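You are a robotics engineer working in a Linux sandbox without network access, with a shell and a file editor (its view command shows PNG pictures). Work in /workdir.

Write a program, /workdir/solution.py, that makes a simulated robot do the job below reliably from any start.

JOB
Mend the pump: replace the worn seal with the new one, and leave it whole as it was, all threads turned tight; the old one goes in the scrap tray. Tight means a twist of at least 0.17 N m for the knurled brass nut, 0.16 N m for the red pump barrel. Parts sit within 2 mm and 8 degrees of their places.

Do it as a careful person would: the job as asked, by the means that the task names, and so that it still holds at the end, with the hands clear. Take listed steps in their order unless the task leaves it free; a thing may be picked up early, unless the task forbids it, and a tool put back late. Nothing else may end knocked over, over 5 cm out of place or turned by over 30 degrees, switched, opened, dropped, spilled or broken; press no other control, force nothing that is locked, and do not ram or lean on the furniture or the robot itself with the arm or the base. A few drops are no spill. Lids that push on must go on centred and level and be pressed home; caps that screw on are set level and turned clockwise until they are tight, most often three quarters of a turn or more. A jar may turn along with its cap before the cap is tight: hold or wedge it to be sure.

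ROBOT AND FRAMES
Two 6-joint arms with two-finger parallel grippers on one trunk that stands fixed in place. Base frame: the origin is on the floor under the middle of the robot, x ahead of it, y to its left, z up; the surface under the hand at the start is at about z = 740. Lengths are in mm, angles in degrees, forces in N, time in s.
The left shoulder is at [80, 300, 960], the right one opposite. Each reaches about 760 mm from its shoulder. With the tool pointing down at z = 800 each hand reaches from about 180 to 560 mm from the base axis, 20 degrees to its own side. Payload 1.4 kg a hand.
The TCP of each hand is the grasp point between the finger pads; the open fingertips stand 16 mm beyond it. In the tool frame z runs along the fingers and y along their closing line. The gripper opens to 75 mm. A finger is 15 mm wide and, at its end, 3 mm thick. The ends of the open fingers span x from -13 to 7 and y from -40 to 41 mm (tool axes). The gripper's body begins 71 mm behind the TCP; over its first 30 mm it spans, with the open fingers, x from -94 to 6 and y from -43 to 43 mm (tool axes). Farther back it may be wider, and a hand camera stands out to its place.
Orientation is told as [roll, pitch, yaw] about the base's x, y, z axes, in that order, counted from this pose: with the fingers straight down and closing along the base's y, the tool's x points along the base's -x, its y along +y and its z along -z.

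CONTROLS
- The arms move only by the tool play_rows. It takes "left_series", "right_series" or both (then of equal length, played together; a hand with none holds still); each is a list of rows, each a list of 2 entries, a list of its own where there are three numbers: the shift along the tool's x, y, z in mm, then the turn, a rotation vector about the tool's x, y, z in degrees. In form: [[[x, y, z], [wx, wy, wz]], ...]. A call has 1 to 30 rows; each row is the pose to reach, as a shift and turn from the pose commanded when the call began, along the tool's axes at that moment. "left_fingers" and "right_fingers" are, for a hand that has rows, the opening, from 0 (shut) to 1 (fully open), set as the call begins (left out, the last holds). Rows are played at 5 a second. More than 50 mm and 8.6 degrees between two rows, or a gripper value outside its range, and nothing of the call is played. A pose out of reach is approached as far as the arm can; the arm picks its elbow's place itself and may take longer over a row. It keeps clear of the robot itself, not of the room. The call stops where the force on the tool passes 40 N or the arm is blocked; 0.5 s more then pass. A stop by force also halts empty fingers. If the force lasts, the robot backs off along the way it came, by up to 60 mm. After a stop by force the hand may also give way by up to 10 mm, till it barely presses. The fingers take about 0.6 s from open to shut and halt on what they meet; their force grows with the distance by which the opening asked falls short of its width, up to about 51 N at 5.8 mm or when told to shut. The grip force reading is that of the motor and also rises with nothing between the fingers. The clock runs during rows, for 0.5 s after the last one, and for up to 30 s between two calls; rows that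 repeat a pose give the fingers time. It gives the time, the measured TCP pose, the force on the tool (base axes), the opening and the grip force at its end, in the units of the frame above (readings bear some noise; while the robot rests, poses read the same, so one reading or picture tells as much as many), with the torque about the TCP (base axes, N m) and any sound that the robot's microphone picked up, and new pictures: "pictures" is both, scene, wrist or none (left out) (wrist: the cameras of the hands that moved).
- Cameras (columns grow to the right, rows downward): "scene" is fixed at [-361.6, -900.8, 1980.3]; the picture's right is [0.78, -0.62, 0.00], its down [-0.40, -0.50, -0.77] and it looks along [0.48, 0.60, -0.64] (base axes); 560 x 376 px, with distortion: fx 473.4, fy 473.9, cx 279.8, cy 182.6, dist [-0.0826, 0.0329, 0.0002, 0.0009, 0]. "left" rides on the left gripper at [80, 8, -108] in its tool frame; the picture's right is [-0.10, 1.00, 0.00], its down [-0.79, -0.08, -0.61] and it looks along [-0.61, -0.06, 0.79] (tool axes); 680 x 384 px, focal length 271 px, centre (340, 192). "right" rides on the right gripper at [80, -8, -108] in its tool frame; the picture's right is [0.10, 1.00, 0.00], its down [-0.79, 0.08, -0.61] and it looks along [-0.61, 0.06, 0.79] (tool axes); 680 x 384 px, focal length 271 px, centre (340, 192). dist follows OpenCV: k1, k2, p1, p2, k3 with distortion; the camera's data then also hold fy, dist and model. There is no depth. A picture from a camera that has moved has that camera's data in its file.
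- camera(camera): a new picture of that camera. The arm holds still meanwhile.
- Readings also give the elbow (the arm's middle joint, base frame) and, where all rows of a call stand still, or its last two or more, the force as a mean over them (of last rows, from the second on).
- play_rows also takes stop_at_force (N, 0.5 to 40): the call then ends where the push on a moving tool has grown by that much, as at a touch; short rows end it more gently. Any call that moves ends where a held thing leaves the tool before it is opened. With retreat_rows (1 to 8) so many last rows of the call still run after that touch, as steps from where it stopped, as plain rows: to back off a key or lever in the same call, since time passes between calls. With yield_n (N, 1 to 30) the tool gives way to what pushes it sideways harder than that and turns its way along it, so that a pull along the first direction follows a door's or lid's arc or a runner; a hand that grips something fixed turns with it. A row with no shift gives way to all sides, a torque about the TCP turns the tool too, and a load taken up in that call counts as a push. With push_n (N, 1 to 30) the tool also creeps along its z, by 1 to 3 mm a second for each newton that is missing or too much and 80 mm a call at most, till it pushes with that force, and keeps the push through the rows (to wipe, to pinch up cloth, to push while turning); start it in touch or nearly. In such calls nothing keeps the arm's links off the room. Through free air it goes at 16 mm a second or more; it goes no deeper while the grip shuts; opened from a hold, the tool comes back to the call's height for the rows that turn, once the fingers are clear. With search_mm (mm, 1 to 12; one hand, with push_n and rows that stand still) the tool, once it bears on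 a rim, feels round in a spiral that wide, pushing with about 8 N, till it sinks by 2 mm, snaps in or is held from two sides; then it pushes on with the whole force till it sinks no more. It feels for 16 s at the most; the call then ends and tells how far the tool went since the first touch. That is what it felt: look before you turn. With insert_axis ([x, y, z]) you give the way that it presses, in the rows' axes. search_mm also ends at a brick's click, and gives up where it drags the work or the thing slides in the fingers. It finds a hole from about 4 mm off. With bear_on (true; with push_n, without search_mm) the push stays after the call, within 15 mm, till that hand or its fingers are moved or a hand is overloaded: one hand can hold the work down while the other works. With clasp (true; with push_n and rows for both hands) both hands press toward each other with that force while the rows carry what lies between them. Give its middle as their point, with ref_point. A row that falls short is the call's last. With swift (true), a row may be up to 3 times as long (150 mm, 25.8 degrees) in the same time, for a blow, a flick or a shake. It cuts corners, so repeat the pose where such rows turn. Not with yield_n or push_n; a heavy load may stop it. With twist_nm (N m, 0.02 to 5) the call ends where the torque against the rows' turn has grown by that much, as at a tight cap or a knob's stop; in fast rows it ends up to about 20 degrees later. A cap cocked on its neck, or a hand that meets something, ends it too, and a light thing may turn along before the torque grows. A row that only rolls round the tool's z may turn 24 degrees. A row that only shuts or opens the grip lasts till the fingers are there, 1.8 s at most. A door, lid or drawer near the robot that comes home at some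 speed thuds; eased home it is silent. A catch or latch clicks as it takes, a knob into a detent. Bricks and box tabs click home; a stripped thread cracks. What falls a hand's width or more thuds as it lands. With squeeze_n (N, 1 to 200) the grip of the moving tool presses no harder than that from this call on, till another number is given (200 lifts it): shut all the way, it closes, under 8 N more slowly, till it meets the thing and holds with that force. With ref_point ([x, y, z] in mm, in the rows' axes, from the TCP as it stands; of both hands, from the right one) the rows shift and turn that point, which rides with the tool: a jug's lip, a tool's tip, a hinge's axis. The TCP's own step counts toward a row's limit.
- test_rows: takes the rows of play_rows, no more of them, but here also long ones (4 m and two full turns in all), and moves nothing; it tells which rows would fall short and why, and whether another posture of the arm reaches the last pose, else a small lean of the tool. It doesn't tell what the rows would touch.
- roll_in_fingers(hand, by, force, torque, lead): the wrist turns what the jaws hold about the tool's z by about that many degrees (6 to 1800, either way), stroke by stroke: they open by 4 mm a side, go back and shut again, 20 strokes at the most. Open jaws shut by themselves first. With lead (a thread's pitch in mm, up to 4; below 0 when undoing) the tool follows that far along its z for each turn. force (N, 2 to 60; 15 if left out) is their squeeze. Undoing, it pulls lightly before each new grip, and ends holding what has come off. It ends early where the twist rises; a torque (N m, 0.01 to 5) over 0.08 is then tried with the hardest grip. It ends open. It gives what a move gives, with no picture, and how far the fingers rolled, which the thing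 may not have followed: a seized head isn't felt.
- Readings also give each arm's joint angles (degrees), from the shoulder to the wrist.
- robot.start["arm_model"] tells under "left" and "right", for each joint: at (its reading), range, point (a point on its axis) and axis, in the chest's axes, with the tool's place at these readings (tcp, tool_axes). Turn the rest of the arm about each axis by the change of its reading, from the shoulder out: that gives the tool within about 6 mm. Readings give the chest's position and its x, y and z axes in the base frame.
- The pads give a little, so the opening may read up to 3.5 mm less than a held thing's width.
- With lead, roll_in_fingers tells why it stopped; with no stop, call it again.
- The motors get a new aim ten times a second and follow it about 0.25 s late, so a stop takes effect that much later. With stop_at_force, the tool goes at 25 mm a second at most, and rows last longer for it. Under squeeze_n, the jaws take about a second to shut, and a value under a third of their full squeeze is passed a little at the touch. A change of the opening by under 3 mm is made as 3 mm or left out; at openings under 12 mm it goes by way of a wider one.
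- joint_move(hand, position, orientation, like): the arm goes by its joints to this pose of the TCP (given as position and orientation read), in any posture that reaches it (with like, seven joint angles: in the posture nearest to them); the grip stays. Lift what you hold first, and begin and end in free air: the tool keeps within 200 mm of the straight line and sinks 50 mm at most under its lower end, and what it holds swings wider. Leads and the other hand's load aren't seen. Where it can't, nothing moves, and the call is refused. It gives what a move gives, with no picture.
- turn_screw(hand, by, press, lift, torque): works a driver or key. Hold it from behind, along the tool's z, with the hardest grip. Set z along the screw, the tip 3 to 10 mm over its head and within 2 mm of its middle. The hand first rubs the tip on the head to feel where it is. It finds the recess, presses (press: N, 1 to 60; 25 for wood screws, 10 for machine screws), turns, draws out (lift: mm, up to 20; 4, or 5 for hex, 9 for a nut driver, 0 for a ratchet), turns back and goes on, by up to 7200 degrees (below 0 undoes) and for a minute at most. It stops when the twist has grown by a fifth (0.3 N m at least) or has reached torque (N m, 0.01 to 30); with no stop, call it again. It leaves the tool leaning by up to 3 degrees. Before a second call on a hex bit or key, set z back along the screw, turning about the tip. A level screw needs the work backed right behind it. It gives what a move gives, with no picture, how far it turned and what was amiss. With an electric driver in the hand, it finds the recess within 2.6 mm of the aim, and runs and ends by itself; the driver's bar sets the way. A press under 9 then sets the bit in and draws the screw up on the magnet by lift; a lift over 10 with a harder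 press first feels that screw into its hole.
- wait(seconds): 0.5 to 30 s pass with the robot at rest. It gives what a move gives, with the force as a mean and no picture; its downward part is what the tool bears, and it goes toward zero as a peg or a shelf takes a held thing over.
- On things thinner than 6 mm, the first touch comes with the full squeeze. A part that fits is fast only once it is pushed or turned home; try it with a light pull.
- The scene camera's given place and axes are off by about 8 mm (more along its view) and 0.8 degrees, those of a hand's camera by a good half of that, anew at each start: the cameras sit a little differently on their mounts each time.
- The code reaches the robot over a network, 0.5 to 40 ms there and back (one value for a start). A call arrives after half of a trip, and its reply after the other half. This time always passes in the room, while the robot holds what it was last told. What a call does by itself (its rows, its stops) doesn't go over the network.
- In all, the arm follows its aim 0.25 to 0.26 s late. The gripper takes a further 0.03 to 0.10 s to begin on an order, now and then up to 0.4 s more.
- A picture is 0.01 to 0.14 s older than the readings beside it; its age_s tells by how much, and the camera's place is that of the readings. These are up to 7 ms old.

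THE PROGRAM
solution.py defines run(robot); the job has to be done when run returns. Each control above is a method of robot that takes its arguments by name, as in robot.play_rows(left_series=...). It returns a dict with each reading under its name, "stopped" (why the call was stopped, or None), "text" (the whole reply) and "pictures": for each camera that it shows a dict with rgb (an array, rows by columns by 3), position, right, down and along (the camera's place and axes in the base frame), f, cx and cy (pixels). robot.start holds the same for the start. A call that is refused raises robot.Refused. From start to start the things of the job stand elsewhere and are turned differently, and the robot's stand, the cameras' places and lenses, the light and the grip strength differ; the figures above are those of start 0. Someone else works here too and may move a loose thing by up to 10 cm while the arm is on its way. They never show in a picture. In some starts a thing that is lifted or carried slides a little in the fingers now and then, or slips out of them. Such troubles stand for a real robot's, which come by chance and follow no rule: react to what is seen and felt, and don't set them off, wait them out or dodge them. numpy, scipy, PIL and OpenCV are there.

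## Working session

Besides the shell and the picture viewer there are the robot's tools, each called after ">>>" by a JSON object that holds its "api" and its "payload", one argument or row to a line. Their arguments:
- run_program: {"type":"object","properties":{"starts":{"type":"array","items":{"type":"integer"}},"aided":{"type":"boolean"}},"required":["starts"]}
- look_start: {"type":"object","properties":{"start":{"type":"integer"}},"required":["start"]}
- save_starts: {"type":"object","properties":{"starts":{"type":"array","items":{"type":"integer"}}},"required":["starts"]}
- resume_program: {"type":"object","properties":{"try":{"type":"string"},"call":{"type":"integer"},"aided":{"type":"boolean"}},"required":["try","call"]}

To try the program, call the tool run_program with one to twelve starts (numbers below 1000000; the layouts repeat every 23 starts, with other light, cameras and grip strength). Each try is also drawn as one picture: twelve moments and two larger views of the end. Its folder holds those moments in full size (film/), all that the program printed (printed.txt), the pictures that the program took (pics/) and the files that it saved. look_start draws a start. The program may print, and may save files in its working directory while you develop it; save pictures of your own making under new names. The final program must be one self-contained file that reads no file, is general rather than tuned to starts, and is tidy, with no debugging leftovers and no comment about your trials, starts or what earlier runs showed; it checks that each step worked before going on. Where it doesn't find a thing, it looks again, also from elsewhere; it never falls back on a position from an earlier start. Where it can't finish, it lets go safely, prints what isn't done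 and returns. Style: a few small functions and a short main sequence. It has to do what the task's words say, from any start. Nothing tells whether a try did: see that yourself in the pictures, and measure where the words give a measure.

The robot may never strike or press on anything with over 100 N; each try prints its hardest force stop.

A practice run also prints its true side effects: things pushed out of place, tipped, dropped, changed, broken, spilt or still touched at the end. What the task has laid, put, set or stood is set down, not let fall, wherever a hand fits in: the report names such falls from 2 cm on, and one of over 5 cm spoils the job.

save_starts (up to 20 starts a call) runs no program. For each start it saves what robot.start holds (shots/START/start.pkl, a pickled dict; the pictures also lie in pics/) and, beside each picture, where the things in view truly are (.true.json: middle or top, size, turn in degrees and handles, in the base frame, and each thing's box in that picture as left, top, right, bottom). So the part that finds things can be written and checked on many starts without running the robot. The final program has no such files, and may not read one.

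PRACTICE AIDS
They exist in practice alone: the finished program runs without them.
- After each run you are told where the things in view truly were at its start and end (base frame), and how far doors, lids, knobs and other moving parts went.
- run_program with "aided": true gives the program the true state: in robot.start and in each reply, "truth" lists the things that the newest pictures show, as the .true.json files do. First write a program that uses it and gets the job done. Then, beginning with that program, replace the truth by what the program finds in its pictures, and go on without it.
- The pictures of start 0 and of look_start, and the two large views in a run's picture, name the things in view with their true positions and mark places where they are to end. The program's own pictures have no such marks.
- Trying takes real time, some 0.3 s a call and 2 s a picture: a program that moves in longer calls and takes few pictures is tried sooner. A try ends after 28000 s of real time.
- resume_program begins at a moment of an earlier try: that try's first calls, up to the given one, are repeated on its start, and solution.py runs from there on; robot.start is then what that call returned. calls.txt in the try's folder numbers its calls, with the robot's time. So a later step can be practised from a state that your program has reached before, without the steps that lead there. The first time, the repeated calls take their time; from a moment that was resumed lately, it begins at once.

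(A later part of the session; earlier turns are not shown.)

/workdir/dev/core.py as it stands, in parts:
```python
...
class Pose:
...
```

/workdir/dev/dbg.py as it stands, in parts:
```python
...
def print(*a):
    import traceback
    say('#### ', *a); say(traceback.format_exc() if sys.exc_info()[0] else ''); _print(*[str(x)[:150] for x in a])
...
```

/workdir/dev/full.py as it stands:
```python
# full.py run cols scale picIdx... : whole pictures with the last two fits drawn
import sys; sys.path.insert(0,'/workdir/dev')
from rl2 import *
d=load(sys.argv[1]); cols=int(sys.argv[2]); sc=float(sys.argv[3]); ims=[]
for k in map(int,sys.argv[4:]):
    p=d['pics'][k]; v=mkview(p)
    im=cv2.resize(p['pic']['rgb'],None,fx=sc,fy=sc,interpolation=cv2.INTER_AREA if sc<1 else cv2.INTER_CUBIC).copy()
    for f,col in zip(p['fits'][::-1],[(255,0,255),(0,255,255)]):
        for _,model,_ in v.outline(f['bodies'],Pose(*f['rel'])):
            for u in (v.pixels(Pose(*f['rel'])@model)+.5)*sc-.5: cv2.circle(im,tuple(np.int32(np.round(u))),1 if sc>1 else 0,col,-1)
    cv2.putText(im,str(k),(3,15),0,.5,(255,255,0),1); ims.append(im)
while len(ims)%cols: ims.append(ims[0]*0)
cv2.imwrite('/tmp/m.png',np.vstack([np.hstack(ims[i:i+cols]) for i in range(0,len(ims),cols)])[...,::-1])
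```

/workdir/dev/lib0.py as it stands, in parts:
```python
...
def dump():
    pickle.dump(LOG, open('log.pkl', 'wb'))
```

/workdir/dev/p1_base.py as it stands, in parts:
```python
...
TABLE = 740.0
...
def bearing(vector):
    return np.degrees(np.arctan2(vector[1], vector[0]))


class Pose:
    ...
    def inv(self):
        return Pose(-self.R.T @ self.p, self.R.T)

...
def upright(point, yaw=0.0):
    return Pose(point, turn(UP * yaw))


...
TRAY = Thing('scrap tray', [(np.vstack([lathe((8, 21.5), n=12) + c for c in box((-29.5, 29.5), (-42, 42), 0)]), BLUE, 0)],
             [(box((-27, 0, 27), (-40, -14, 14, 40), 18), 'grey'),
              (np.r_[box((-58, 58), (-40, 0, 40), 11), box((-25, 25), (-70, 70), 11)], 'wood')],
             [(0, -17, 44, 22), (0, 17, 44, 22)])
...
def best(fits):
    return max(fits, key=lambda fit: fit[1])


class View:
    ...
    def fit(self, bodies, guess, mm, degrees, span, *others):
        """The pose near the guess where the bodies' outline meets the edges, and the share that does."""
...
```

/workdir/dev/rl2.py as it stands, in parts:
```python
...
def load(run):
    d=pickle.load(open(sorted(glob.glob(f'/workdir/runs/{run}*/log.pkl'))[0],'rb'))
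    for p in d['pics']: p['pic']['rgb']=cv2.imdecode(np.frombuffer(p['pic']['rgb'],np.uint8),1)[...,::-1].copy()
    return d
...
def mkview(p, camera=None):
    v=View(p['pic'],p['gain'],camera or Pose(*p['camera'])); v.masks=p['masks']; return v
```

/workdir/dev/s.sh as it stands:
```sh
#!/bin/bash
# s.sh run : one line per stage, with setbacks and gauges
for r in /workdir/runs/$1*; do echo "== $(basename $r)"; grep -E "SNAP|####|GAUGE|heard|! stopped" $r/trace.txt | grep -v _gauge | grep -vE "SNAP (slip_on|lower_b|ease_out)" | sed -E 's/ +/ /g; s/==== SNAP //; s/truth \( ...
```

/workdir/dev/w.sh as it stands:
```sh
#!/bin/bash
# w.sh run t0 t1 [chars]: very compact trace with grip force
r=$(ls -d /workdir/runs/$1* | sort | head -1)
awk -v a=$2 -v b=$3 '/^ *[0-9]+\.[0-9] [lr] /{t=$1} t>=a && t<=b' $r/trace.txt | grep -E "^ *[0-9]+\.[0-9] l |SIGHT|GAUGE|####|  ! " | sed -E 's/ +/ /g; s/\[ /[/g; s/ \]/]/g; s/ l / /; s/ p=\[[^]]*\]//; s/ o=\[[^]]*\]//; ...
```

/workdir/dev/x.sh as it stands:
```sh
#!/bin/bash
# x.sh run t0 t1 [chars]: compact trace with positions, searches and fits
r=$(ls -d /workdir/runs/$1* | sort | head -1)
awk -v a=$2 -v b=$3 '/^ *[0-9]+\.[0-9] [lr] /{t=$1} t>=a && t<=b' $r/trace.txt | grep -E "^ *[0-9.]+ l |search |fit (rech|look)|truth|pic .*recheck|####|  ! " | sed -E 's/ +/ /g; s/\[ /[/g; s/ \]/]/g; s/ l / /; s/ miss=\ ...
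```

>>> {"api": "run_program", "payload": {
  "starts": [102,107,104,105,106,100],
  "aided": true
}}

```text
start 102: the program ran to its end; ended at 575 s after 319 calls; force stops 0; side effects: none; picture: runs/058_start102/film.png
truly, at the start (base frame, mm): new seal middle [495.0, -21.0, 745.0], turned -29.0 degrees; red pump barrel middle [477.0, 105.0, 854.0], turned -90.0 degrees; scrap top [315.0, -16.0, 744.0], turned 153.0 degrees; brush wheel middle [437.0, -290.0, 756.0], turned -75.0 degrees; front orange clip middle [432.0, -433.0, 776.0], turned to 80.0 degrees (shut 0.0, open 80.0); brush wheel middle [517.0, -300.0, 756.0], turned -84.0 degrees; paddle wheel middle [512.0, -235.0, 756.0], turned -100.0 degrees; blue cleaner tub middle [461.0, -425.0, 764.0], turned -90.0 degrees; black handle middle [470.0, -180.0, 751.0], turned -86.0 degrees; back orange clip middle [512.0, -433.0, 776.0], turned to 80.0 degrees (shut 0.0, open 80.0); yellow sponge middle [437.0, -550.0, 767.0], turned -76.0 degrees; scrap tray middle [315.0, -16.0, 751.0], turned 153.0 degrees; leaflet middle [726.0, -425.0, 873.0], turned -90.0 degrees; clear cleaner lid middle [517.0, -615.0, 758.0], turned -87.0 degrees; leaflet middle [755.0, 90.0, 873.0], turned -82.0 degrees
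truly, at the end (base frame, mm): new seal middle [495.0, -21.0, 745.0], turned -29.0 degrees; white spreader middle [324.0, 103.0, 748.0], turned -139.0 degrees; knurled brass nut middle [316.0, 178.0, 744.0], turned -77.0 degrees; red pump barrel middle [394.0, 354.0, 804.0], turned -5.0 degrees; worn seal middle [331.0, 231.0, 745.0], turned -8.0 degrees; scrap top [315.0, -16.0, 744.0], turned 153.0 degrees; front orange clip middle [432.0, -433.0, 776.0], turned to 80.0 degrees (shut 0.0, open 80.0); brush wheel middle [437.0, -290.0, 756.0], turned -75.0 degrees; blue cleaner tub middle [461.0, -425.0, 764.0], turned -90.0 degrees; back orange clip middle [512.0, -433.0, 776.0], turned to 80.0 degrees (shut 0.0, open 80.0); brush wheel middle [517.0, -300.0, 756.0], turned -84.0 degrees; yellow sponge middle [437.0, -550.0, 767.0], turned -76.0 degrees; paddle wheel middle [512.0, -235.0, 756.0], turned -100.0 degrees; black handle middle [470.0, -180.0, 751.0], turned -86.0 degrees; scrap tray middle [315.0, -16.0, 751.0], turned 153.0 degrees; clear cleaner lid middle [517.0, -615.0, 758.0], turned -87.0 degrees
truly, parts that move: front orange clip turns from 0 (shut) to 80 (open) degrees: 80 at the start, 80 to 80 on the way, 80 at the end; back orange clip turns from 0 (shut) to 80 (open) degrees: 80 at the start, 80 to 80 on the way, 80 at the end
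Stopped: the scrap tray is not found. Not done: take off the worn seal, put on the new seal, put on the spreader, put on the nut, put on the barrel
real 576 cpu 11 pics 78 last recover worn seal

start 107: the program ran to its end; ended at 1102 s after 681 calls; force stops 0; side effects: none; picture: runs/058_start107/film.png
truly, at the start (base frame, mm): new seal middle [349.0, -19.0, 745.0], turned 148.0 degrees; red pump barrel middle [477.0, 105.0, 854.0], turned -90.0 degrees; scrap top [525.0, -35.0, 744.0], turned -60.0 degrees; brush wheel middle [437.0, -290.0, 756.0], turned -75.0 degrees; brush wheel middle [517.0, -300.0, 756.0], turned -84.0 degrees; front orange clip middle [432.0, -433.0, 776.0], turned to 80.0 degrees (shut 0.0, open 80.0); paddle wheel middle [512.0, -235.0, 756.0], turned -100.0 degrees; black handle middle [470.0, -180.0, 751.0], turned -86.0 degrees; blue cleaner tub middle [461.0, -425.0, 764.0], turned -90.0 degrees; back orange clip middle [512.0, -433.0, 776.0], turned to 80.0 degrees (shut 0.0, open 80.0); yellow sponge middle [437.0, -550.0, 767.0], turned -76.0 degrees; scrap tray middle [525.0, -35.0, 751.0], turned -60.0 degrees; leaflet middle [726.0, -425.0, 873.0], turned -90.0 degrees; clear cleaner lid middle [517.0, -615.0, 758.0], turned -87.0 degrees; leaflet middle [748.0, 44.0, 873.0], turned -104.0 degrees
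truly, at the end (base frame, mm): red pump barrel middle [477.0, 105.0, 854.0], turned -18.0 degrees; worn seal middle [529.0, -38.0, 749.0], turned -99.0 degrees; scrap top [525.0, -35.0, 744.0], turned -60.0 degrees; front orange clip middle [432.0, -433.0, 776.0], turned to 80.0 degrees (shut 0.0, open 80.0); brush wheel middle [437.0, -290.0, 756.0], turned -75.0 degrees; blue cleaner tub middle [461.0, -425.0, 764.0], turned -90.0 degrees; back orange clip middle [512.0, -433.0, 776.0], turned to 80.0 degrees (shut 0.0, open 80.0); brush wheel middle [517.0, -300.0, 756.0], turned -84.0 degrees; yellow sponge middle [437.0, -550.0, 767.0], turned -76.0 degrees; paddle wheel middle [512.0, -235.0, 756.0], turned -100.0 degrees; black handle middle [470.0, -180.0, 751.0], turned -86.0 degrees; clear cleaner lid middle [517.0, -615.0, 758.0], turned -87.0 degrees; leaflet middle [726.0, -425.0, 873.0], turned -90.0 degrees; scrap tray middle [525.0, -35.0, 751.0], turned -60.0 degrees
truly, parts that move: front orange clip turns from 0 (shut) to 80 (open) degrees: 80 at the start, 80 to 80 on the way, 80 at the end; back orange clip turns from 0 (shut) to 80 (open) degrees: 80 at the start, 80 to 80 on the way, 80 at the end
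The new seal is on, 0.5 mm from its place.
The spreader is on, 0.1 mm from its place.
The nut is tight, at 0.39 N m.
The nut is on, 0.4 mm from its place.
The barrel is tight, at 0.31 N m.
The barrel is on, 0.1 mm from its place.
The pump is mended.
real 1145 cpu 25 pics 217 last screw_down barrel

start 104: the program ran to its end; ended at 1150 s after 681 calls; force stops 0; side effects: none; picture: runs/058_start104/film.png
truly, at the start (base frame, mm): new seal middle [343.0, 26.0, 745.0], turned 102.0 degrees; red pump barrel middle [477.0, 105.0, 854.0], turned -90.0 degrees; scrap top [451.0, -69.0, 744.0], turned -146.0 degrees; brush wheel middle [437.0, -290.0, 756.0], turned -75.0 degrees; front orange clip middle [432.0, -433.0, 776.0], turned to 80.0 degrees (shut 0.0, open 80.0); brush wheel middle [517.0, -300.0, 756.0], turned -84.0 degrees; paddle wheel middle [512.0, -235.0, 756.0], turned -100.0 degrees; black handle middle [470.0, -180.0, 751.0], turned -86.0 degrees; blue cleaner tub middle [461.0, -425.0, 764.0], turned -90.0 degrees; back orange clip middle [512.0, -433.0, 776.0], turned to 80.0 degrees (shut 0.0, open 80.0); scrap tray middle [451.0, -69.0, 751.0], turned -146.0 degrees; yellow sponge middle [437.0, -550.0, 767.0], turned -76.0 degrees; leaflet middle [667.0, 221.0, 873.0], turned -79.0 degrees; leaflet middle [726.0, -425.0, 873.0], turned -90.0 degrees; clear cleaner lid middle [517.0, -615.0, 758.0], turned -87.0 degrees
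truly, at the end (base frame, mm): red pump barrel middle [477.0, 105.0, 854.0], turned -22.0 degrees; worn seal middle [453.0, -84.0, 749.0], turned -129.0 degrees; scrap top [450.0, -69.0, 744.0], turned -146.0 degrees; front orange clip middle [432.0, -433.0, 776.0], turned to 80.0 degrees (shut 0.0, open 80.0); brush wheel middle [437.0, -290.0, 756.0], turned -75.0 degrees; blue cleaner tub middle [461.0, -425.0, 764.0], turned -90.0 degrees; back orange clip middle [512.0, -433.0, 776.0], turned to 80.0 degrees (shut 0.0, open 80.0); brush wheel middle [517.0, -300.0, 756.0], turned -84.0 degrees; paddle wheel middle [512.0, -235.0, 756.0], turned -100.0 degrees; yellow sponge middle [437.0, -550.0, 767.0], turned -76.0 degrees; black handle middle [470.0, -180.0, 751.0], turned -86.0 degrees; scrap tray middle [450.0, -69.0, 751.0], turned -146.0 degrees; clear cleaner lid middle [517.0, -615.0, 758.0], turned -87.0 degrees; leaflet middle [667.0, 221.0, 873.0], turned -79.0 degrees; leaflet middle [726.0, -425.0, 873.0], turned -90.0 degrees
truly, parts that move: front orange clip turns from 0 (shut) to 80 (open) degrees: 80 at the start, 80 to 80 on the way, 80 at the end; back orange clip turns from 0 (shut) to 80 (open) degrees: 80 at the start, 80 to 80 on the way, 80 at the end
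Setback: the nut is not in the fingers
The new seal is on, 0.4 mm from its place.
The spreader is on, 0.3 mm from its place.
The nut is tight, at 0.30 N m.
The nut is on, 0.3 mm from its place.
The barrel is tight, at 0.42 N m.
The barrel is on, 0.2 mm from its place.
The pump is mended.
real 1189 cpu 23 pics 205 last screw_down barrel

start 105: the program ran to its end; ended at 1166 s after 702 calls; force stops 0; side effects: none; picture: runs/058_start105/film.png
truly, at the start (base frame, mm): new seal middle [490.0, -38.0, 745.0], turned 125.0 degrees; red pump barrel middle [477.0, 105.0, 854.0], turned -90.0 degrees; scrap top [388.0, -1.0, 744.0], turned 57.0 degrees; brush wheel middle [437.0, -290.0, 756.0], turned -75.0 degrees; brush wheel middle [517.0, -300.0, 756.0], turned -84.0 degrees; front orange clip middle [432.0, -433.0, 776.0], turned to 80.0 degrees (shut 0.0, open 80.0); paddle wheel middle [512.0, -235.0, 756.0], turned -100.0 degrees; black handle middle [470.0, -180.0, 751.0], turned -86.0 degrees; blue cleaner tub middle [461.0, -425.0, 764.0], turned -90.0 degrees; back orange clip middle [512.0, -433.0, 776.0], turned to 80.0 degrees (shut 0.0, open 80.0); leaflet middle [657.0, 212.0, 873.0], turned -94.0 degrees; yellow sponge middle [437.0, -550.0, 767.0], turned -76.0 degrees; scrap tray middle [388.0, -1.0, 751.0], turned 57.0 degrees; leaflet middle [726.0, -425.0, 873.0], turned -90.0 degrees; clear cleaner lid middle [517.0, -615.0, 758.0], turned -87.0 degrees
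truly, at the end (base frame, mm): red pump barrel middle [477.0, 105.0, 854.0], turned -21.0 degrees; worn seal middle [393.0, -9.0, 749.0], turned -129.0 degrees; scrap top [388.0, -1.0, 744.0], turned 57.0 degrees; front orange clip middle [432.0, -433.0, 776.0], turned to 80.0 degrees (shut 0.0, open 80.0); brush wheel middle [437.0, -290.0, 756.0], turned -75.0 degrees; blue cleaner tub middle [461.0, -425.0, 764.0], turned -90.0 degrees; back orange clip middle [512.0, -433.0, 776.0], turned to 80.0 degrees (shut 0.0, open 80.0); brush wheel middle [517.0, -300.0, 756.0], turned -84.0 degrees; paddle wheel middle [512.0, -235.0, 756.0], turned -100.0 degrees; black handle middle [470.0, -180.0, 751.0], turned -86.0 degrees; yellow sponge middle [437.0, -550.0, 767.0], turned -76.0 degrees; scrap tray middle [388.0, -1.0, 751.0], turned 57.0 degrees; leaflet middle [657.0, 212.0, 873.0], turned -94.0 degrees; clear cleaner lid middle [517.0, -615.0, 758.0], turned -87.0 degrees; leaflet middle [726.0, -425.0, 873.0], turned -90.0 degrees
truly, parts that move: front orange clip turns from 0 (shut) to 80 (open) degrees: 80 at the start, 80 to 80 on the way, 80 at the end; back orange clip turns from 0 (shut) to 80 (open) degrees: 80 at the start, 80 to 80 on the way, 80 at the end
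The new seal is on, 0.4 mm from its place.
The spreader is on, 0.1 mm from its place.
The nut is tight, at 0.29 N m.
The nut is on, 0.3 mm from its place.
The barrel is tight, at 0.42 N m.
The barrel is on, 0.2 mm from its place.
The pump is mended.
real 1219 cpu 24 pics 211 last screw_down barrel

start 106: the program ran to its end; ended at 1298 s after 849 calls; force stops 0; side effects: none; picture: runs/058_start106/film.png
truly, at the start (base frame, mm): new seal middle [350.0, 142.0, 745.0], turned -89.0 degrees; red pump barrel middle [477.0, 105.0, 854.0], turned -90.0 degrees; scrap top [472.0, -49.0, 744.0], turned 148.0 degrees; brush wheel middle [437.0, -290.0, 756.0], turned -75.0 degrees; front orange clip middle [432.0, -433.0, 776.0], turned to 80.0 degrees (shut 0.0, open 80.0); brush wheel middle [517.0, -300.0, 756.0], turned -84.0 degrees; paddle wheel middle [512.0, -235.0, 756.0], turned -100.0 degrees; blue cleaner tub middle [461.0, -425.0, 764.0], turned -90.0 degrees; black handle middle [470.0, -180.0, 751.0], turned -86.0 degrees; back orange clip middle [512.0, -433.0, 776.0], turned to 80.0 degrees (shut 0.0, open 80.0); yellow sponge middle [437.0, -550.0, 767.0], turned -76.0 degrees; scrap tray middle [472.0, -49.0, 751.0], turned 148.0 degrees; leaflet middle [726.0, -425.0, 873.0], turned -90.0 degrees; leaflet middle [681.0, 93.0, 873.0], turned -96.0 degrees; clear cleaner lid middle [517.0, -615.0, 758.0], turned -87.0 degrees
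truly, at the end (base frame, mm): red pump barrel middle [477.0, 105.0, 854.0], turned -23.0 degrees; worn seal middle [474.0, -53.0, 749.0], turned -127.0 degrees; scrap top [471.0, -50.0, 744.0], turned 148.0 degrees; front orange clip middle [432.0, -433.0, 776.0], turned to 80.0 degrees (shut 0.0, open 80.0); brush wheel middle [437.0, -290.0, 756.0], turned -75.0 degrees; blue cleaner tub middle [461.0, -425.0, 764.0], turned -90.0 degrees; back orange clip middle [512.0, -433.0, 776.0], turned to 80.0 degrees (shut 0.0, open 80.0); brush wheel middle [517.0, -300.0, 756.0], turned -84.0 degrees; paddle wheel middle [512.0, -235.0, 756.0], turned -100.0 degrees; black handle middle [470.0, -180.0, 751.0], turned -86.0 degrees; yellow sponge middle [437.0, -550.0, 767.0], turned -76.0 degrees; scrap tray middle [471.0, -50.0, 751.0], turned 148.0 degrees; clear cleaner lid middle [517.0, -615.0, 758.0], turned -87.0 degrees; leaflet middle [726.0, -425.0, 873.0], turned -90.0 degrees; sixteen tooth sprocket middle [351.0, -744.0, 777.0], turned -119.0 degrees; twenty-one tooth sprocket middle [239.0, -746.0, 777.0], turned -107.0 degrees
truly, parts that move: front orange clip turns from 0 (shut) to 80 (open) degrees: 80 at the start, 80 to 80 on the way, 80 at the end; back orange clip turns from 0 (shut) to 80 (open) degrees: 80 at the start, 80 to 80 on the way, 80 at the end
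The new seal is on, 0.4 mm from its place.
Setback: the spreader is not home
Setback: the spreader is not home
Setback: the spreader is not home
The spreader is on, 0.1 mm from its place.
The nut is tight, at 0.32 N m.
The nut is on, 0.3 mm from its place.
The barrel is tight, at 0.46 N m.
The barrel is on, 0.2 mm from its place.
The pump is mended.
real 1341 cpu 31 pics 273 last screw_down barrel

start 100: the program ran to its end; ended at 1106 s after 659 calls; force stops 0; side effects: none; picture: runs/058_start100/film.png
truly, at the start (base frame, mm): new seal middle [468.0, 2.0, 745.0], turned 102.0 degrees; red pump barrel middle [477.0, 155.0, 854.0], turned -90.0 degrees; scrap top [552.0, -31.0, 744.0], turned 8.0 degrees; front orange clip middle [432.0, -383.0, 776.0], turned to 80.0 degrees (shut 0.0, open 80.0); brush wheel middle [437.0, -240.0, 756.0], turned -75.0 degrees; blue cleaner tub middle [461.0, -375.0, 764.0], turned -90.0 degrees; back orange clip middle [512.0, -383.0, 776.0], turned to 80.0 degrees (shut 0.0, open 80.0); brush wheel middle [517.0, -250.0, 756.0], turned -84.0 degrees; paddle wheel middle [512.0, -185.0, 756.0], turned -100.0 degrees; black handle middle [470.0, -130.0, 751.0], turned -86.0 degrees; yellow sponge middle [437.0, -500.0, 767.0], turned -76.0 degrees; clear cleaner lid middle [517.0, -565.0, 758.0], turned -87.0 degrees; leaflet middle [726.0, -375.0, 873.0], turned -90.0 degrees; scrap tray middle [552.0, -31.0, 751.0], turned 8.0 degrees; leaflet middle [789.0, 98.0, 873.0], turned -87.0 degrees
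truly, at the end (base frame, mm): red pump barrel middle [477.0, 155.0, 854.0], turned -16.0 degrees; worn seal middle [559.0, -31.0, 749.0], turned -82.0 degrees; scrap top [552.0, -31.0, 744.0], turned 8.0 degrees; front orange clip middle [432.0, -383.0, 776.0], turned to 80.0 degrees (shut 0.0, open 80.0); blue cleaner tub middle [461.0, -375.0, 764.0], turned -90.0 degrees; yellow sponge middle [437.0, -500.0, 767.0], turned -76.0 degrees; brush wheel middle [437.0, -240.0, 756.0], turned -75.0 degrees; back orange clip middle [512.0, -383.0, 776.0], turned to 80.0 degrees (shut 0.0, open 80.0); brush wheel middle [517.0, -250.0, 756.0], turned -84.0 degrees; paddle wheel middle [512.0, -185.0, 756.0], turned -100.0 degrees; black handle middle [470.0, -130.0, 751.0], turned -86.0 degrees; clear cleaner lid middle [517.0, -565.0, 758.0], turned -87.0 degrees; sixteen tooth sprocket middle [351.0, -694.0, 777.0], turned -119.0 degrees; thirteen tooth sprocket middle [445.0, -702.0, 777.0], turned -112.0 degrees; leaflet middle [726.0, -375.0, 873.0], turned -90.0 degrees
truly, parts that move: front orange clip turns from 0 (shut) to 80 (open) degrees: 80 at the start, 80 to 80 on the way, 80 at the end; back orange clip turns from 0 (shut) to 80 (open) degrees: 80 at the start, 80 to 80 on the way, 80 at the end
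The new seal is on, 0.3 mm from its place.
The spreader is on, 0.1 mm from its place.
The nut is tight, at 0.32 N m.
The nut is on, 0.4 mm from its place.
The barrel is tight, at 0.31 N m.
The barrel is on, 0.1 mm from its place.
The pump is mended.
real 1129 cpu 24 pics 208 last screw_down barrel
```

```bash
cd /workdir/dev; for s in 102 104 105 106 107 100; do echo "== $s"; grep -A3 "pic .*recheck<scrap" ../runs/058_start$s/trace.txt | grep -E "pic|search|fit" | head -8 | sed -E 's/ +/ /g; s/recheck<scrap<take_off hold \[[^]]*\] \[[^]]*\]//' | cut -c1-130; done; k=$(grep -m1 "pic .*recheck<scrap" ../runs/058_start102/trace.txt | awk '{print $2}'); python full.py 058_start102 2 1 $k $((k+2))
```

```text
== 102
 pic 60  part [318.67 -34.79 61.14] truth ([328.0, -17.0, 804.0], -136.0, 5)
 search scrap tray 0.6 [300.8 -48.8] -40 truth ([315.0, -16.0, 751.0], 153.0, 0)
 fit recheck 0.2 d [-2. 4.93 -3.18] [-0.33 -1.28 6. ]
 fit recheck 0.29 d [-9.73 -4.69 -0.32] [-1.32 0.24 2.84]
 pic 63  part [319.66 -36.33 61.72] truth ([329.0, -18.0, 804.0], -136.0, 5)
 search scrap tray 0.6 [304.8 -48.8] -40 truth ([315.0, -16.0, 751.0], 153.0, 0)
 fit recheck 0.16 d [-5.97 6.03 -1.66] [ 0.65 -0.24 4.95]
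 fit recheck 0.25 d [-9.45 -2.07 -3.31] [0.03 1.71 3.45]
== 104
 pic 58  part [452.73 -80.39 59.87] truth ([456.0, -67.0, 801.0], -129.0, 4)
 search scrap tray 0.75 [450.67 -93.33] 30 truth ([451.0, -69.0, 751.0], -146.0, 0)
 fit recheck 0.61 d [ -5.41 1. -13.22] [-0.11 -0.86 4.34]
 fit recheck 0.22 d [-5.06 -1.32 6.82] [0.25 1.18 1.78]
== 105
 pic 60  part [392.93 -20.09 62.46] truth ([396.0, -5.0, 804.0], -129.0, 4)
 search scrap tray 0.75 [388. -24.] -50 truth ([388.0, -1.0, 751.0], 57.0, 0)
 fit recheck 0.26 d [ 0.69 -5.2 -2.37] [-0.36 -1.1 3.32]
 fit recheck 0.22 d [-1.99 -0.18 3.53] [0.83 0.11 1.25]
 pic 63  part [393.43 -21.05 60.95] truth ([397.0, -6.0, 802.0], -129.0, 4)
 search scrap tray 0.73 [390.18 -28. ] 60 truth ([388.0, -1.0, 751.0], 57.0, 0)
 fit recheck 0.27 d [-4.32 4.17 -0.66] [-0.6 2.49 4.97]
 fit recheck 0.85 d [-3.86 7.33 1.01] [-0.82 0.35 -2.77]
== 106
 pic 60  part [467.67 -77.36 61.92] truth ([467.0, -59.0, 804.0], -128.0, 3)
 search scrap tray 0.9 [474.86 -75.43] -50 truth ([472.0, -49.0, 751.0], 148.0, 0)
 fit recheck 0.25 d [-4.87 5.35 -2.22] [-0.16 0.72 8.16]
 fit recheck 0.78 d [-0.62 2.63 1.23] [-1.81 -0.62 -0.02]
== 107
 pic 60  part [536.37 -36.6 61.8 ] truth ([538.0, -40.0, 805.0], -104.0, 13)
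 search scrap tray 0.92 [536. -36.] -30 truth ([525.0, -35.0, 751.0], -60.0, 0)
 fit recheck 0.21 d [ -4.14 -11.32 0.1 ] [ 0.86 -0.1 -1.62]
 fit recheck 0.24 d [-0.93 -3.85 -0.05] [-0.3 0.2 -0.08]
 pic 63  part [534. -38.33 62.58] truth ([535.0, -41.0, 805.0], -102.0, 10)
 search scrap tray 0.92 [537.33 -37.33] -30 truth ([525.0, -35.0, 751.0], -60.0, 0)
 fit recheck 0.64 d [-4.69 5.75 0.68] [ 0.65 -1.58 9.74]
 fit recheck 0.26 d [-5.21 -6.14 0.39] [-0.51 -0.22 -2.83]
== 100
 pic 60  part [560.76 -42.69 70.64] truth ([554.0, -48.0, 816.0], -82.0, 21)
 search scrap tray 0.73 [567.38 -24.92] 10 truth ([552.0, -31.0, 751.0], 8.0, 0)
 fit recheck 0.5 d [-4.22 -0. -3.57] [-0.55 1.83 -2.8 ]
 fit recheck 0.69 d [-7.96 -0.62 -1.66] [ 0.79 0.07 -1.08]
```

View /tmp/m.png

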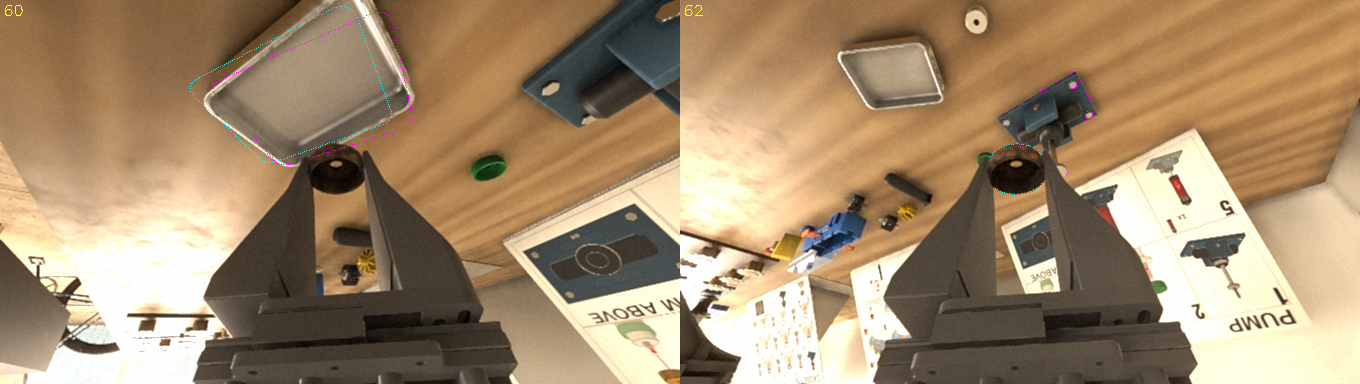

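```bash
cd /workdir/dev; cat > t_tray.py <<'EOF'
from rl2 import *
import time,os
if not os.path.exists('/tmp/tray.pkl'):
    S=[]
    for f in sorted(sum([glob.glob(f'/workdir/runs/{r}*/log.pkl') for r in ('045','051','054','058')],[])):
        d=pickle.load(open(f,'rb')); P=[p for p in d['pics'] if p['tag'].startswith('recheck<scrap')]
        S+=[(f.split('/')[-2],p) for p in P[:2]]
    pickle.dump(S,open('/tmp/tray.pkl','wb'))
S=pickle.load(open('/tmp/tray.pkl','rb'))
for n,p in S: p['pic']['rgb']=cv2.imdecode(np.frombuffer(p['pic']['rgb'],np.uint8),1)[...,::-1]
for step,mm,deg,refit in ((15,(10,10,3),(.7,.7,5),0),(15,(10,10,3),(.7,.7,5),1),(10,(10,10,3),(.7,.7,5),0),(10,(10,10,3),(.7,.7,5),1)):
    R=[]; t=time.time()
    for n,p in S:
        v=mkview(p); v.load=p['load']; g=Pose(*p['fits'][-1]['guess'])
        pose,share=best(v.fit(TRAY.bodies,upright(g.p,y),mm,deg,30) for y in range(0,180,step))
        if refit: pose,share=v.fit(TRAY.bodies,upright([*pose.p[:2],TABLE],bearing(pose.R[:,0])),mm,deg,30)
        part=(Pose(*p['camera'])@Pose(*p['mount']).inv()@Pose(*p['hold']).inv()).p
        T,W=p['truth'].get('tray'),p['truth'].get('worn seal')
        if not T or not W: continue
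        e=(pose.p-part)[:2]-(np.array(T[0])-W[0])[:2]; dy=(bearing(pose.R[:,0])-T[1]+90)%180-90
        R.append((round(float(share),2),round(float(norm(e)),1),round(float(dy)),round(float(pose.p[2]-TABLE)),n[:3]+n[9:]))
    print(step,refit,len(R),'t',round((time.time()-t)/len(S),2),'med',np.median([r[0] for r in R]),np.median([r[1] for r in R]),'\n  low',sorted(R)[:4],'\n  far',sorted(R,key=lambda r:-r[1])[:4])
EOF
python t_tray.py
```

```text
15 0 45 t 0.64 med 0.82 3.7 
  low [(0.51, 11.5, -2, -2, '05128'), (0.55, 10.5, -3, -3, '058107'), (0.61, 4.9, -1, 0, '058107'), (0.64, 4.6, 0, 7, '058104')] 
  far [(0.51, 11.5, -2, -2, '05128'), (0.55, 10.5, -3, -3, '058107'), (0.76, 6.4, 1, 2, '05110'), (0.9, 6.2, 2, -1, '05121')]
15 1 45 t 0.66 med 0.81 3.1 
  low [(0.61, 1.8, -2, 3, '05423'), (0.65, 2.1, 1, 0, '058100'), (0.67, 3.1, -1, 3, '05128'), (0.68, 3.4, 0, 1, '058107')] 
  far [(0.77, 6.4, 1, 2, '05110'), (0.89, 6.2, 2, -1, '05121'), (0.89, 6.1, 2, -2, '05121'), (0.82, 6.0, 0, 1, '04513')]
10 0 45 t 0.95 med 0.82 3.7 
  low [(0.49, 11.5, -2, -2, '05128'), (0.65, 0.8, 1, -2, '058100'), (0.67, 2.1, -1, 3, '05423'), (0.67, 2.5, -1, 2, '05123')] 
  far [(0.49, 11.5, -2, -2, '05128'), (0.8, 7.1, 1, 2, '05145'), (0.76, 6.4, 1, 2, '05110'), (0.89, 6.2, 2, -1, '05121')]
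10 1 45 t 0.96 med 0.82 3.2 
  low [(0.61, 1.8, -2, 3, '05423'), (0.65, 3.1, -1, 3, '05128'), (0.66, 2.1, 1, 0, '058100'), (0.68, 3.3, 0, 1, '058107')] 
  far [(0.77, 6.4, 1, 2, '05110'), (0.89, 6.2, 2, -1, '05121'), (0.89, 6.1, 2, -2, '05121'), (0.82, 6.0, 0, 1, '04513')]
```

```bash
cd /workdir/dev; ./s.sh 058_start104 500; ./s.sh 058_start106 900
```

```text
== 058_start104
off barrel 22|off nut 153| ! heard: thud |  held thing left the tool|SB nut is not in the fingers|recover nut 411|off nut 413|off spreader 413|G 115.09 T860.0 t1|off worn seal 456|on new seal 486|land new seal 508|G 115.39 T860.0 t0|#### The new seal is on, 0.4 mm from its place.|on spreader 545|land spreader 564|G 118.34 T866.0 t0|#### The spreader is on, 0.3 mm from its place.|on nut 609|land nut 634|screw 663| !  tq|#### The nut is tight, at 0.30 N m.|G 134.29 T878.0 t0|#### The nut is on, 0.
== 058_start106
off barrel 21|off nut 175|off spreader 426|G 115.15 T860.0 t0|off worn seal 469|on new seal 505|land new seal 528|G 115.45 T860.0 t0|#### The new seal is on, 0.4 mm from its place.|on spreader 568|land spreader 587|G 123.52 T872.0 t4|SB spreader is not home|recover spreader 636|G 123.85 T872.0 t4|on spreader 648|G 124.17 T872.0 t5|SB spreader is not home|recover spreader 691|G 124.49 T872.0 t5|on spreader 704|G -1.0 T866.0 t0|SB spreader is not home|recover spreader 730|G 117.89 T866.0 t0|on spreader 743|G 117.86 T866.0 t0|#### The spreader is on, 0.1 mm from its place.|on nut 766|land nut 787|screw 819| !  tq|#### The nut is tight, at 0.32 N m.|G 134.34 T878.0 t0|#### The nut is on, 0.3 mm from its place.|on barrel 1060|land barrel 1083|screw 1147| !  tq|#### The barrel is tight, at 0.46 N m.|G 50.23 T854.0 t0|#### The barrel is on, 0.2 mm from its place.|#### The pump is mended.|
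```

```bash
cd /workdir/dev; ./x.sh 058_start104 392 418 2500; echo; ./w.sh 058_start106 587 662 2300
```

```text
 393.5 shiver p=[479.1 103.4 894.3] F0.7 w=49.4| 396.6 shiver p=[479. 105.7 891.1] F1.5 w=49.4| 398.1 grip p=[478.1 105.1 891.4] F-0.9 w=23.7 g=50.2| 402.8 go p=[475.1 96.4 893.1] F-0.6 w=23.7 g=50.0 part=[477.6 99.2 141.5]| 403.9 go p=[474.9 96.7 908.] F-2.7 w=23.7 g=49.6 part=[477.3 99.5 156.4]| 404.9 go p=[475. 96.7 922.8] F-4.0 w=23.7 g=49.9 part=[477.5 99.5 171.2]| fit look 1.0 d [0.7 -0.1 0.4]| pic 42 unscrew hold [-0.5 0. 12.1] [0. -15. 0.] part [477.4 99.4 171.2] truth ([477, 105, 915.0], -6, 0)| 407.1 go p=[470.7 101.4 915.2] F-1.2 w=23.7 g=50.1 part=[474.2 101.2 163.6]| 407.8 go p=[471.6 101.1 913.3] F0.9 w=23.7 g=50.1 part=[475.2 100.8 161.7]| fit look 0.9 d [0.6 -0.1 0.4]| pic 43 withdraw hold [-0.5 0. 12.1] [0. -15. 0.] part [475.1 100.8 161.7] truth ([474, 104, 905.0], -60, 1)| 408.6 go p=[471.7 100.9 914.9] F-2.5 w=23.7 g=50.2 part=[475.3 100.6 163.3]| 411.3 go p=[327.8 165.8 921.5] F-0.9 w=0.0 g=28.9 part=[331. 164.5 169.9]| ! heard: thud | stopped in row 9 (left hand): the held thing left the tool; the commanded pose is now the measured one|#### Setback: the nut is not in the fingers| 413.0 release p=[327.7 165.6 921.5] F-0.7 w=45.1| 413.8 go p=[327.7 165.5 921.5] F-2.0 w=45.1| 416.5 go p=[298.2 290.5 970.8] F-2.0 w=75.0| 417.3 go p=[298.2 290.5 970.8] F-2.4 w=75.0|


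 S [2.9 -1.4 166.4] T 479, 104, 913 t1| 588.8 go F3.5 w20.6 g52 z163.7| 591.9 settle F-0.5 w20.6 g52 z155.7| S [-0.6 -1.6 155.2] T 476, 103, 902 t1| 595.2 trim F0.7 w20.6 g53 z147.8| S [0.3 0.0 148.4] T 477, 105, 896 t2| 598.5 trim F0.3 w20.6 g53 z145.1| S [2.4 -1.0 144.4] T 478, 104, 893 t2| 601.8 trim F-1.8 w20.6 g53 z143.2| S [0.3 -0.1 142.5] T 476, 105, 891 t3| 603.7 sink F0.2 w20.6 g53 z141.7| 606.9 sink F-1.2 w20.6 g53 z140.5| S [-1.5 0.4 142.3] T 475, 105, 889 t3| 607.9 clench F-0.5 w20.6 g53 z142.3| 608.7 go F7.4 w20.6 g53 z142.4| S [-0.3 0.1 141.0] T 475, 106, 889 t1| 612.1 trim F0.7 w20.6 g53 z141.3| 612.8 go F5.3 w20.6 g53 z140.9| S [-0.3 -0.2 141.1] T 475, 105, 889 t1| 616.2 trim F-0.2 w20.6 g53 z141.7| 616.9 go F5.9 w20.6 g53 z141.| S [0.7 -1.2 141.0] T 476, 104, 889 t1| 620.3 trim F0.4 w20.6 g52 z140.7| 621.1 go F1.8 w20.6 g52 z138.6| S [0.8 -0.3 139.0] T 476, 105, 887 t1| 624.5 trim F-0.1 w20.6 g53 z138.6| 625.2 go F2.5 w20.6 g53 z134.3| 625.9 go F2.1 w20.6 g53 z130.6| 627.1 relax F1.5 w20.6 g53 z131.7| 628.0 release F-0.6 w44.7 g0| 628.7 go F-1.1 w44.7 g0| 629.6 go F0.3 w44.7 g0| 631.6 go F3.0 w44.7 g0| GAUGE spreader 123.5 T 477, 105, 872 t4|#### Setback: the spreader is not home| 637.6 relax F0.3 w44.7 g0| 638.3 release F-0.1 w44.7 g0| 639.0 go F1.4 w44.7 g0| 639.8 go F-4.1 w44.7 g0| 641.5 go F1.5 w44.7 g0| GAUGE spreader 123.8 T 477, 105, 872 t4| 649.4 go F1.1 w44.7 g0| 651.1 go F3.2 w44.7 g0| 652.2 go F1.9 w44.7 g0| 655.4 settle F0.3 w44.7 g0| 658.5 settle F0.3 w44.7 g0| 659.4 grip F1.0 w20.9 g52|
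```

```bash
cd /workdir; pat(){ awk -v a=$2 -v b=$3 '$1+0>0{d=$2-t; t=$2; if(t>=a&&t<=b){ if(n++%15==0) printf "<%s@%d> ",$1,t; if($4=="camera") printf "c "; else printf "%.1f ", d}}' runs/$1/calls.txt; echo; echo; }; grep "SNAP" runs/058_start105/trace.txt | sed -n 7,12p | tr '\n' ' '; echo; pat 058_start105 605 700; pat 057_start105 590 720; pat 057_start104 600 790;  pat 057_start106 610 780
```

```text
==== SNAP land new seal 517.3 ==== SNAP put_on spreader 574.1 ==== SNAP land spreader 592.9 ==== SNAP put_on nut 615.7 ==== SNAP land nut 640.2 ==== SNAP screw_down nut 672.3 
<387@605> 0.8 c 1.0 1.0 0.7 0.9 1.7 0.8 c c c c 3.8 0.7 3.1 <402@619> c 1.4 c 3.2 3.1 c 1.6 0.9 1.4 1.4 c 1.6 2.5 c 3.6 <417@640> c c c c 0.7 3.2 3.1 c c 3.1 c c 3.2 c c <432@655> 1.7 3.1 c c 1.0 0.7 0.7 c 3.6 5.2 1.1 1.1 0.9 4.6 c <447@681> 3.2 3.1 0.9 5.7 0.9 4.8 c 3.2 

<357@590> 1.6 2.5 c 3.7 c c c c 0.8 3.1 c c 3.2 c c <372@607> 3.1 c c 3.2 c c 3.2 c c 1.7 3.1 c c 1.0 0.7 <387@621> c 1.7 c 1.0 0.7 c 1.0 1.0 0.7 0.9 1.7 0.7 c c c <402@630> c 4.1 0.8 3.1 c 1.5 c 3.2 c 1.6 0.9 1.5 1.3 c 2.0 <417@651> 0.7 1.2 0.9 2.3 c 1.5 c 3.2 3.1 c 1.6 0.9 1.4 1.4 c <432@670> 1.5 2.6 c 3.6 c c c c 0.8 c c 3.2 c c 3.2 <447@684> c c 3.3 c c 3.2 c c 1.8 3.1 c c 1.0 0.7 0.7 <462@699> c 3.8 4.4 1.1 1.1 0.9 4.6 c 3.3 

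<346@600> 1.0 1.7 0.8 c c c c 3.9 0.7 3.4 c 1.5 c 3.2 c <361@617> 1.0 1.4 c 1.9 2.5 c 3.6 c c c c 0.8 3.2 3.1 c <376@635> c 3.2 c c 3.2 c c 1.8 3.2 c c 1.0 0.8 c 1.7 <391@650> c 0.9 0.7 c 1.0 1.0 0.7 1.0 1.7 0.8 c c c c 4.0 <406@663> 0.7 3.2 c 1.6 c 3.2 3.2 c 1.6 1.0 0.9 1.8 0.7 1.2 1.5 <421@686> 2.4 c 1.5 c 3.2 c 1.6 0.9 1.5 1.3 c 1.7 2.5 c 3.6 <436@704> c c c c 0.8 3.1 c c 3.2 c c 3.2 c c 1.8 <451@720> 3.2 c c 1.0 0.8 0.7 c 3.7 4.7 1.2 1.1 1.0 4.6 c 3.3 <466@744> 1.0 5.8 1.0 4.8 c 3.3 1.0 5.8 0.9 4.9 c 3.3 1.0 7.0 0.9 <481@789> 5.1 c 

<363@610> 3.1 c c 3.3 c c 3.2 c c 3.2 c c 3.2 c c <378@625> 1.8 3.1 c c 0.9 0.8 c 1.7 c c c 3.3 0.8 0.7 c <393@638> 1.0 1.0 0.7 0.9 1.8 0.7 c c c c 3.8 0.8 3.1 c 1.5 <408@653> c 3.2 c 1.6 0.9 1.0 1.7 0.8 0.9 1.7 2.4 c 1.5 c 3.2 <423@672> c 1.6 0.9 1.0 1.3 c 1.9 2.5 c 3.4 c c c c 0.8 <438@689> 3.1 c c 3.2 c c 3.2 c c 3.3 c c 3.2 c c <453@705> 1.8 3.1 c c 1.0 0.7 0.7 c 3.4 4.6 1.2 1.1 0.9 4.8 c <468@730> 3.3 0.9 5.4 0.9 4.7 c 3.4 1.4 5.4 0.9 4.7 c 3.2 1.2 5.7 <483@769> 1.0 4.7 c 3.3 0.9 
```

```bash
cd /workdir/dev; ./w.sh 058_start106 659 686 1200; ./w.sh 058_start106 712 731 900; grep -B16 "GAUGE spreader -1" ../runs/058_start106/trace.txt | grep -E "pic|fit" | cut -c1-80 | sed -E 's/ +/ /g'
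```

```text
 659.4 grip F1.0 w20.9 g52| 663.8 clench F1.8 w20.9 g53 z123.5| 664.6 go F3.9 w20.9 g53 z121.8| S [0.6 -0.0 125.0] T 477, 105, 872 t4| 668 trim F1.6 w20.9 g53 z125.6| 668.7 go F4.9 w20.9 g53 z125.2| S [0.6 -0.3 124.9] T 477, 105, 872 t4| 672 trim F1.1 w20.9 g52 z125.4| 672.8 go F6.2 w20.9 g53 z125.3| S [0.5 -0.3 124.9] T 477, 105, 872 t4| 676.2 trim F0.6 w20.6 g52 z125.1| 676.9 go F6.2 w20.6 g52 z124.7| S [0.5 -0.3 124.9] T 477, 105, 872 t4| 680.4 trim F2.1 w20.6 g53 z125.3| 681.2 go F5.0 w20.6 g53 z125.3| 682.0 go F1.6 w20.6 g52 z125.4| 682.8 relax F1.1 w20.6 g53 z125.6| 683.8 release F1.3 w44.7 g0| 684.5 go F1.4 w44.7 g0| 685.4 go F-1.9 w44.7 g0|

 712.4 grip F0.0 w20.6 g53| 716.9 clench F0.1 w20.6 g52 z124.6| 717.6 go F2.5 w20.6 g52 z120.8| 718.6 go F3.9 w20.6 g53 z116.8| 719.5 go F3.3 w20.6 g53 z117.2| 720.2 go F0.5 w20.6 g52 z117.9| 721.2 relax F0.4 w20.6 g52 z118.2| 722.1 release F-0.7 w44.7 g0| 722.9 go F-1.6 w44.7 g0| 723.8 go F-4.1 w44.7 g0| 725.5 go F0.6 w44.7 g0| GAUGE spreader -1.0 T 476, 105, 866 t0|#### Setback: the spreader is not home|

 pic 166 side_view<locate<watch
 fit anchor 0.87 d [ 0.09 -0.29 -0.07] [-0.04 -0.06 -0.07]
 pic 167 side_view<locate<watch
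 fit anchor 0.88 d [0. 0. 0.] [-0.01 -0.01 0.01]
 pic 168 locate<gauge<inspect
 fit anchor 0.83 d [ 0.79 -0.41 4.04] [-0.26 -0.19 0.34]
 pic 169 side_view<gauge<inspect
 fit gauge 0.44 d [-0.05 0.13 -0.04] [-0. 0. -0.]
 fit gauge 0.44 d [-0.01 0.05 -4.45] [-0. 0. -0.]
 fit gauge 0.27 d [ 0.11 -0.61 -2.63] [ 0. 0. -0.]
 fit gauge 0.17 d [0.18 0.01 0.82] [-0. 0. -0.]
 fit gauge 0.12 d [ 0.16 -0.05 -1.02] [-0. 0. -0.]
 fit gauge 0.23 d [ 0.1 0.11 -8.1 ] [-0. -0. -0.]
```

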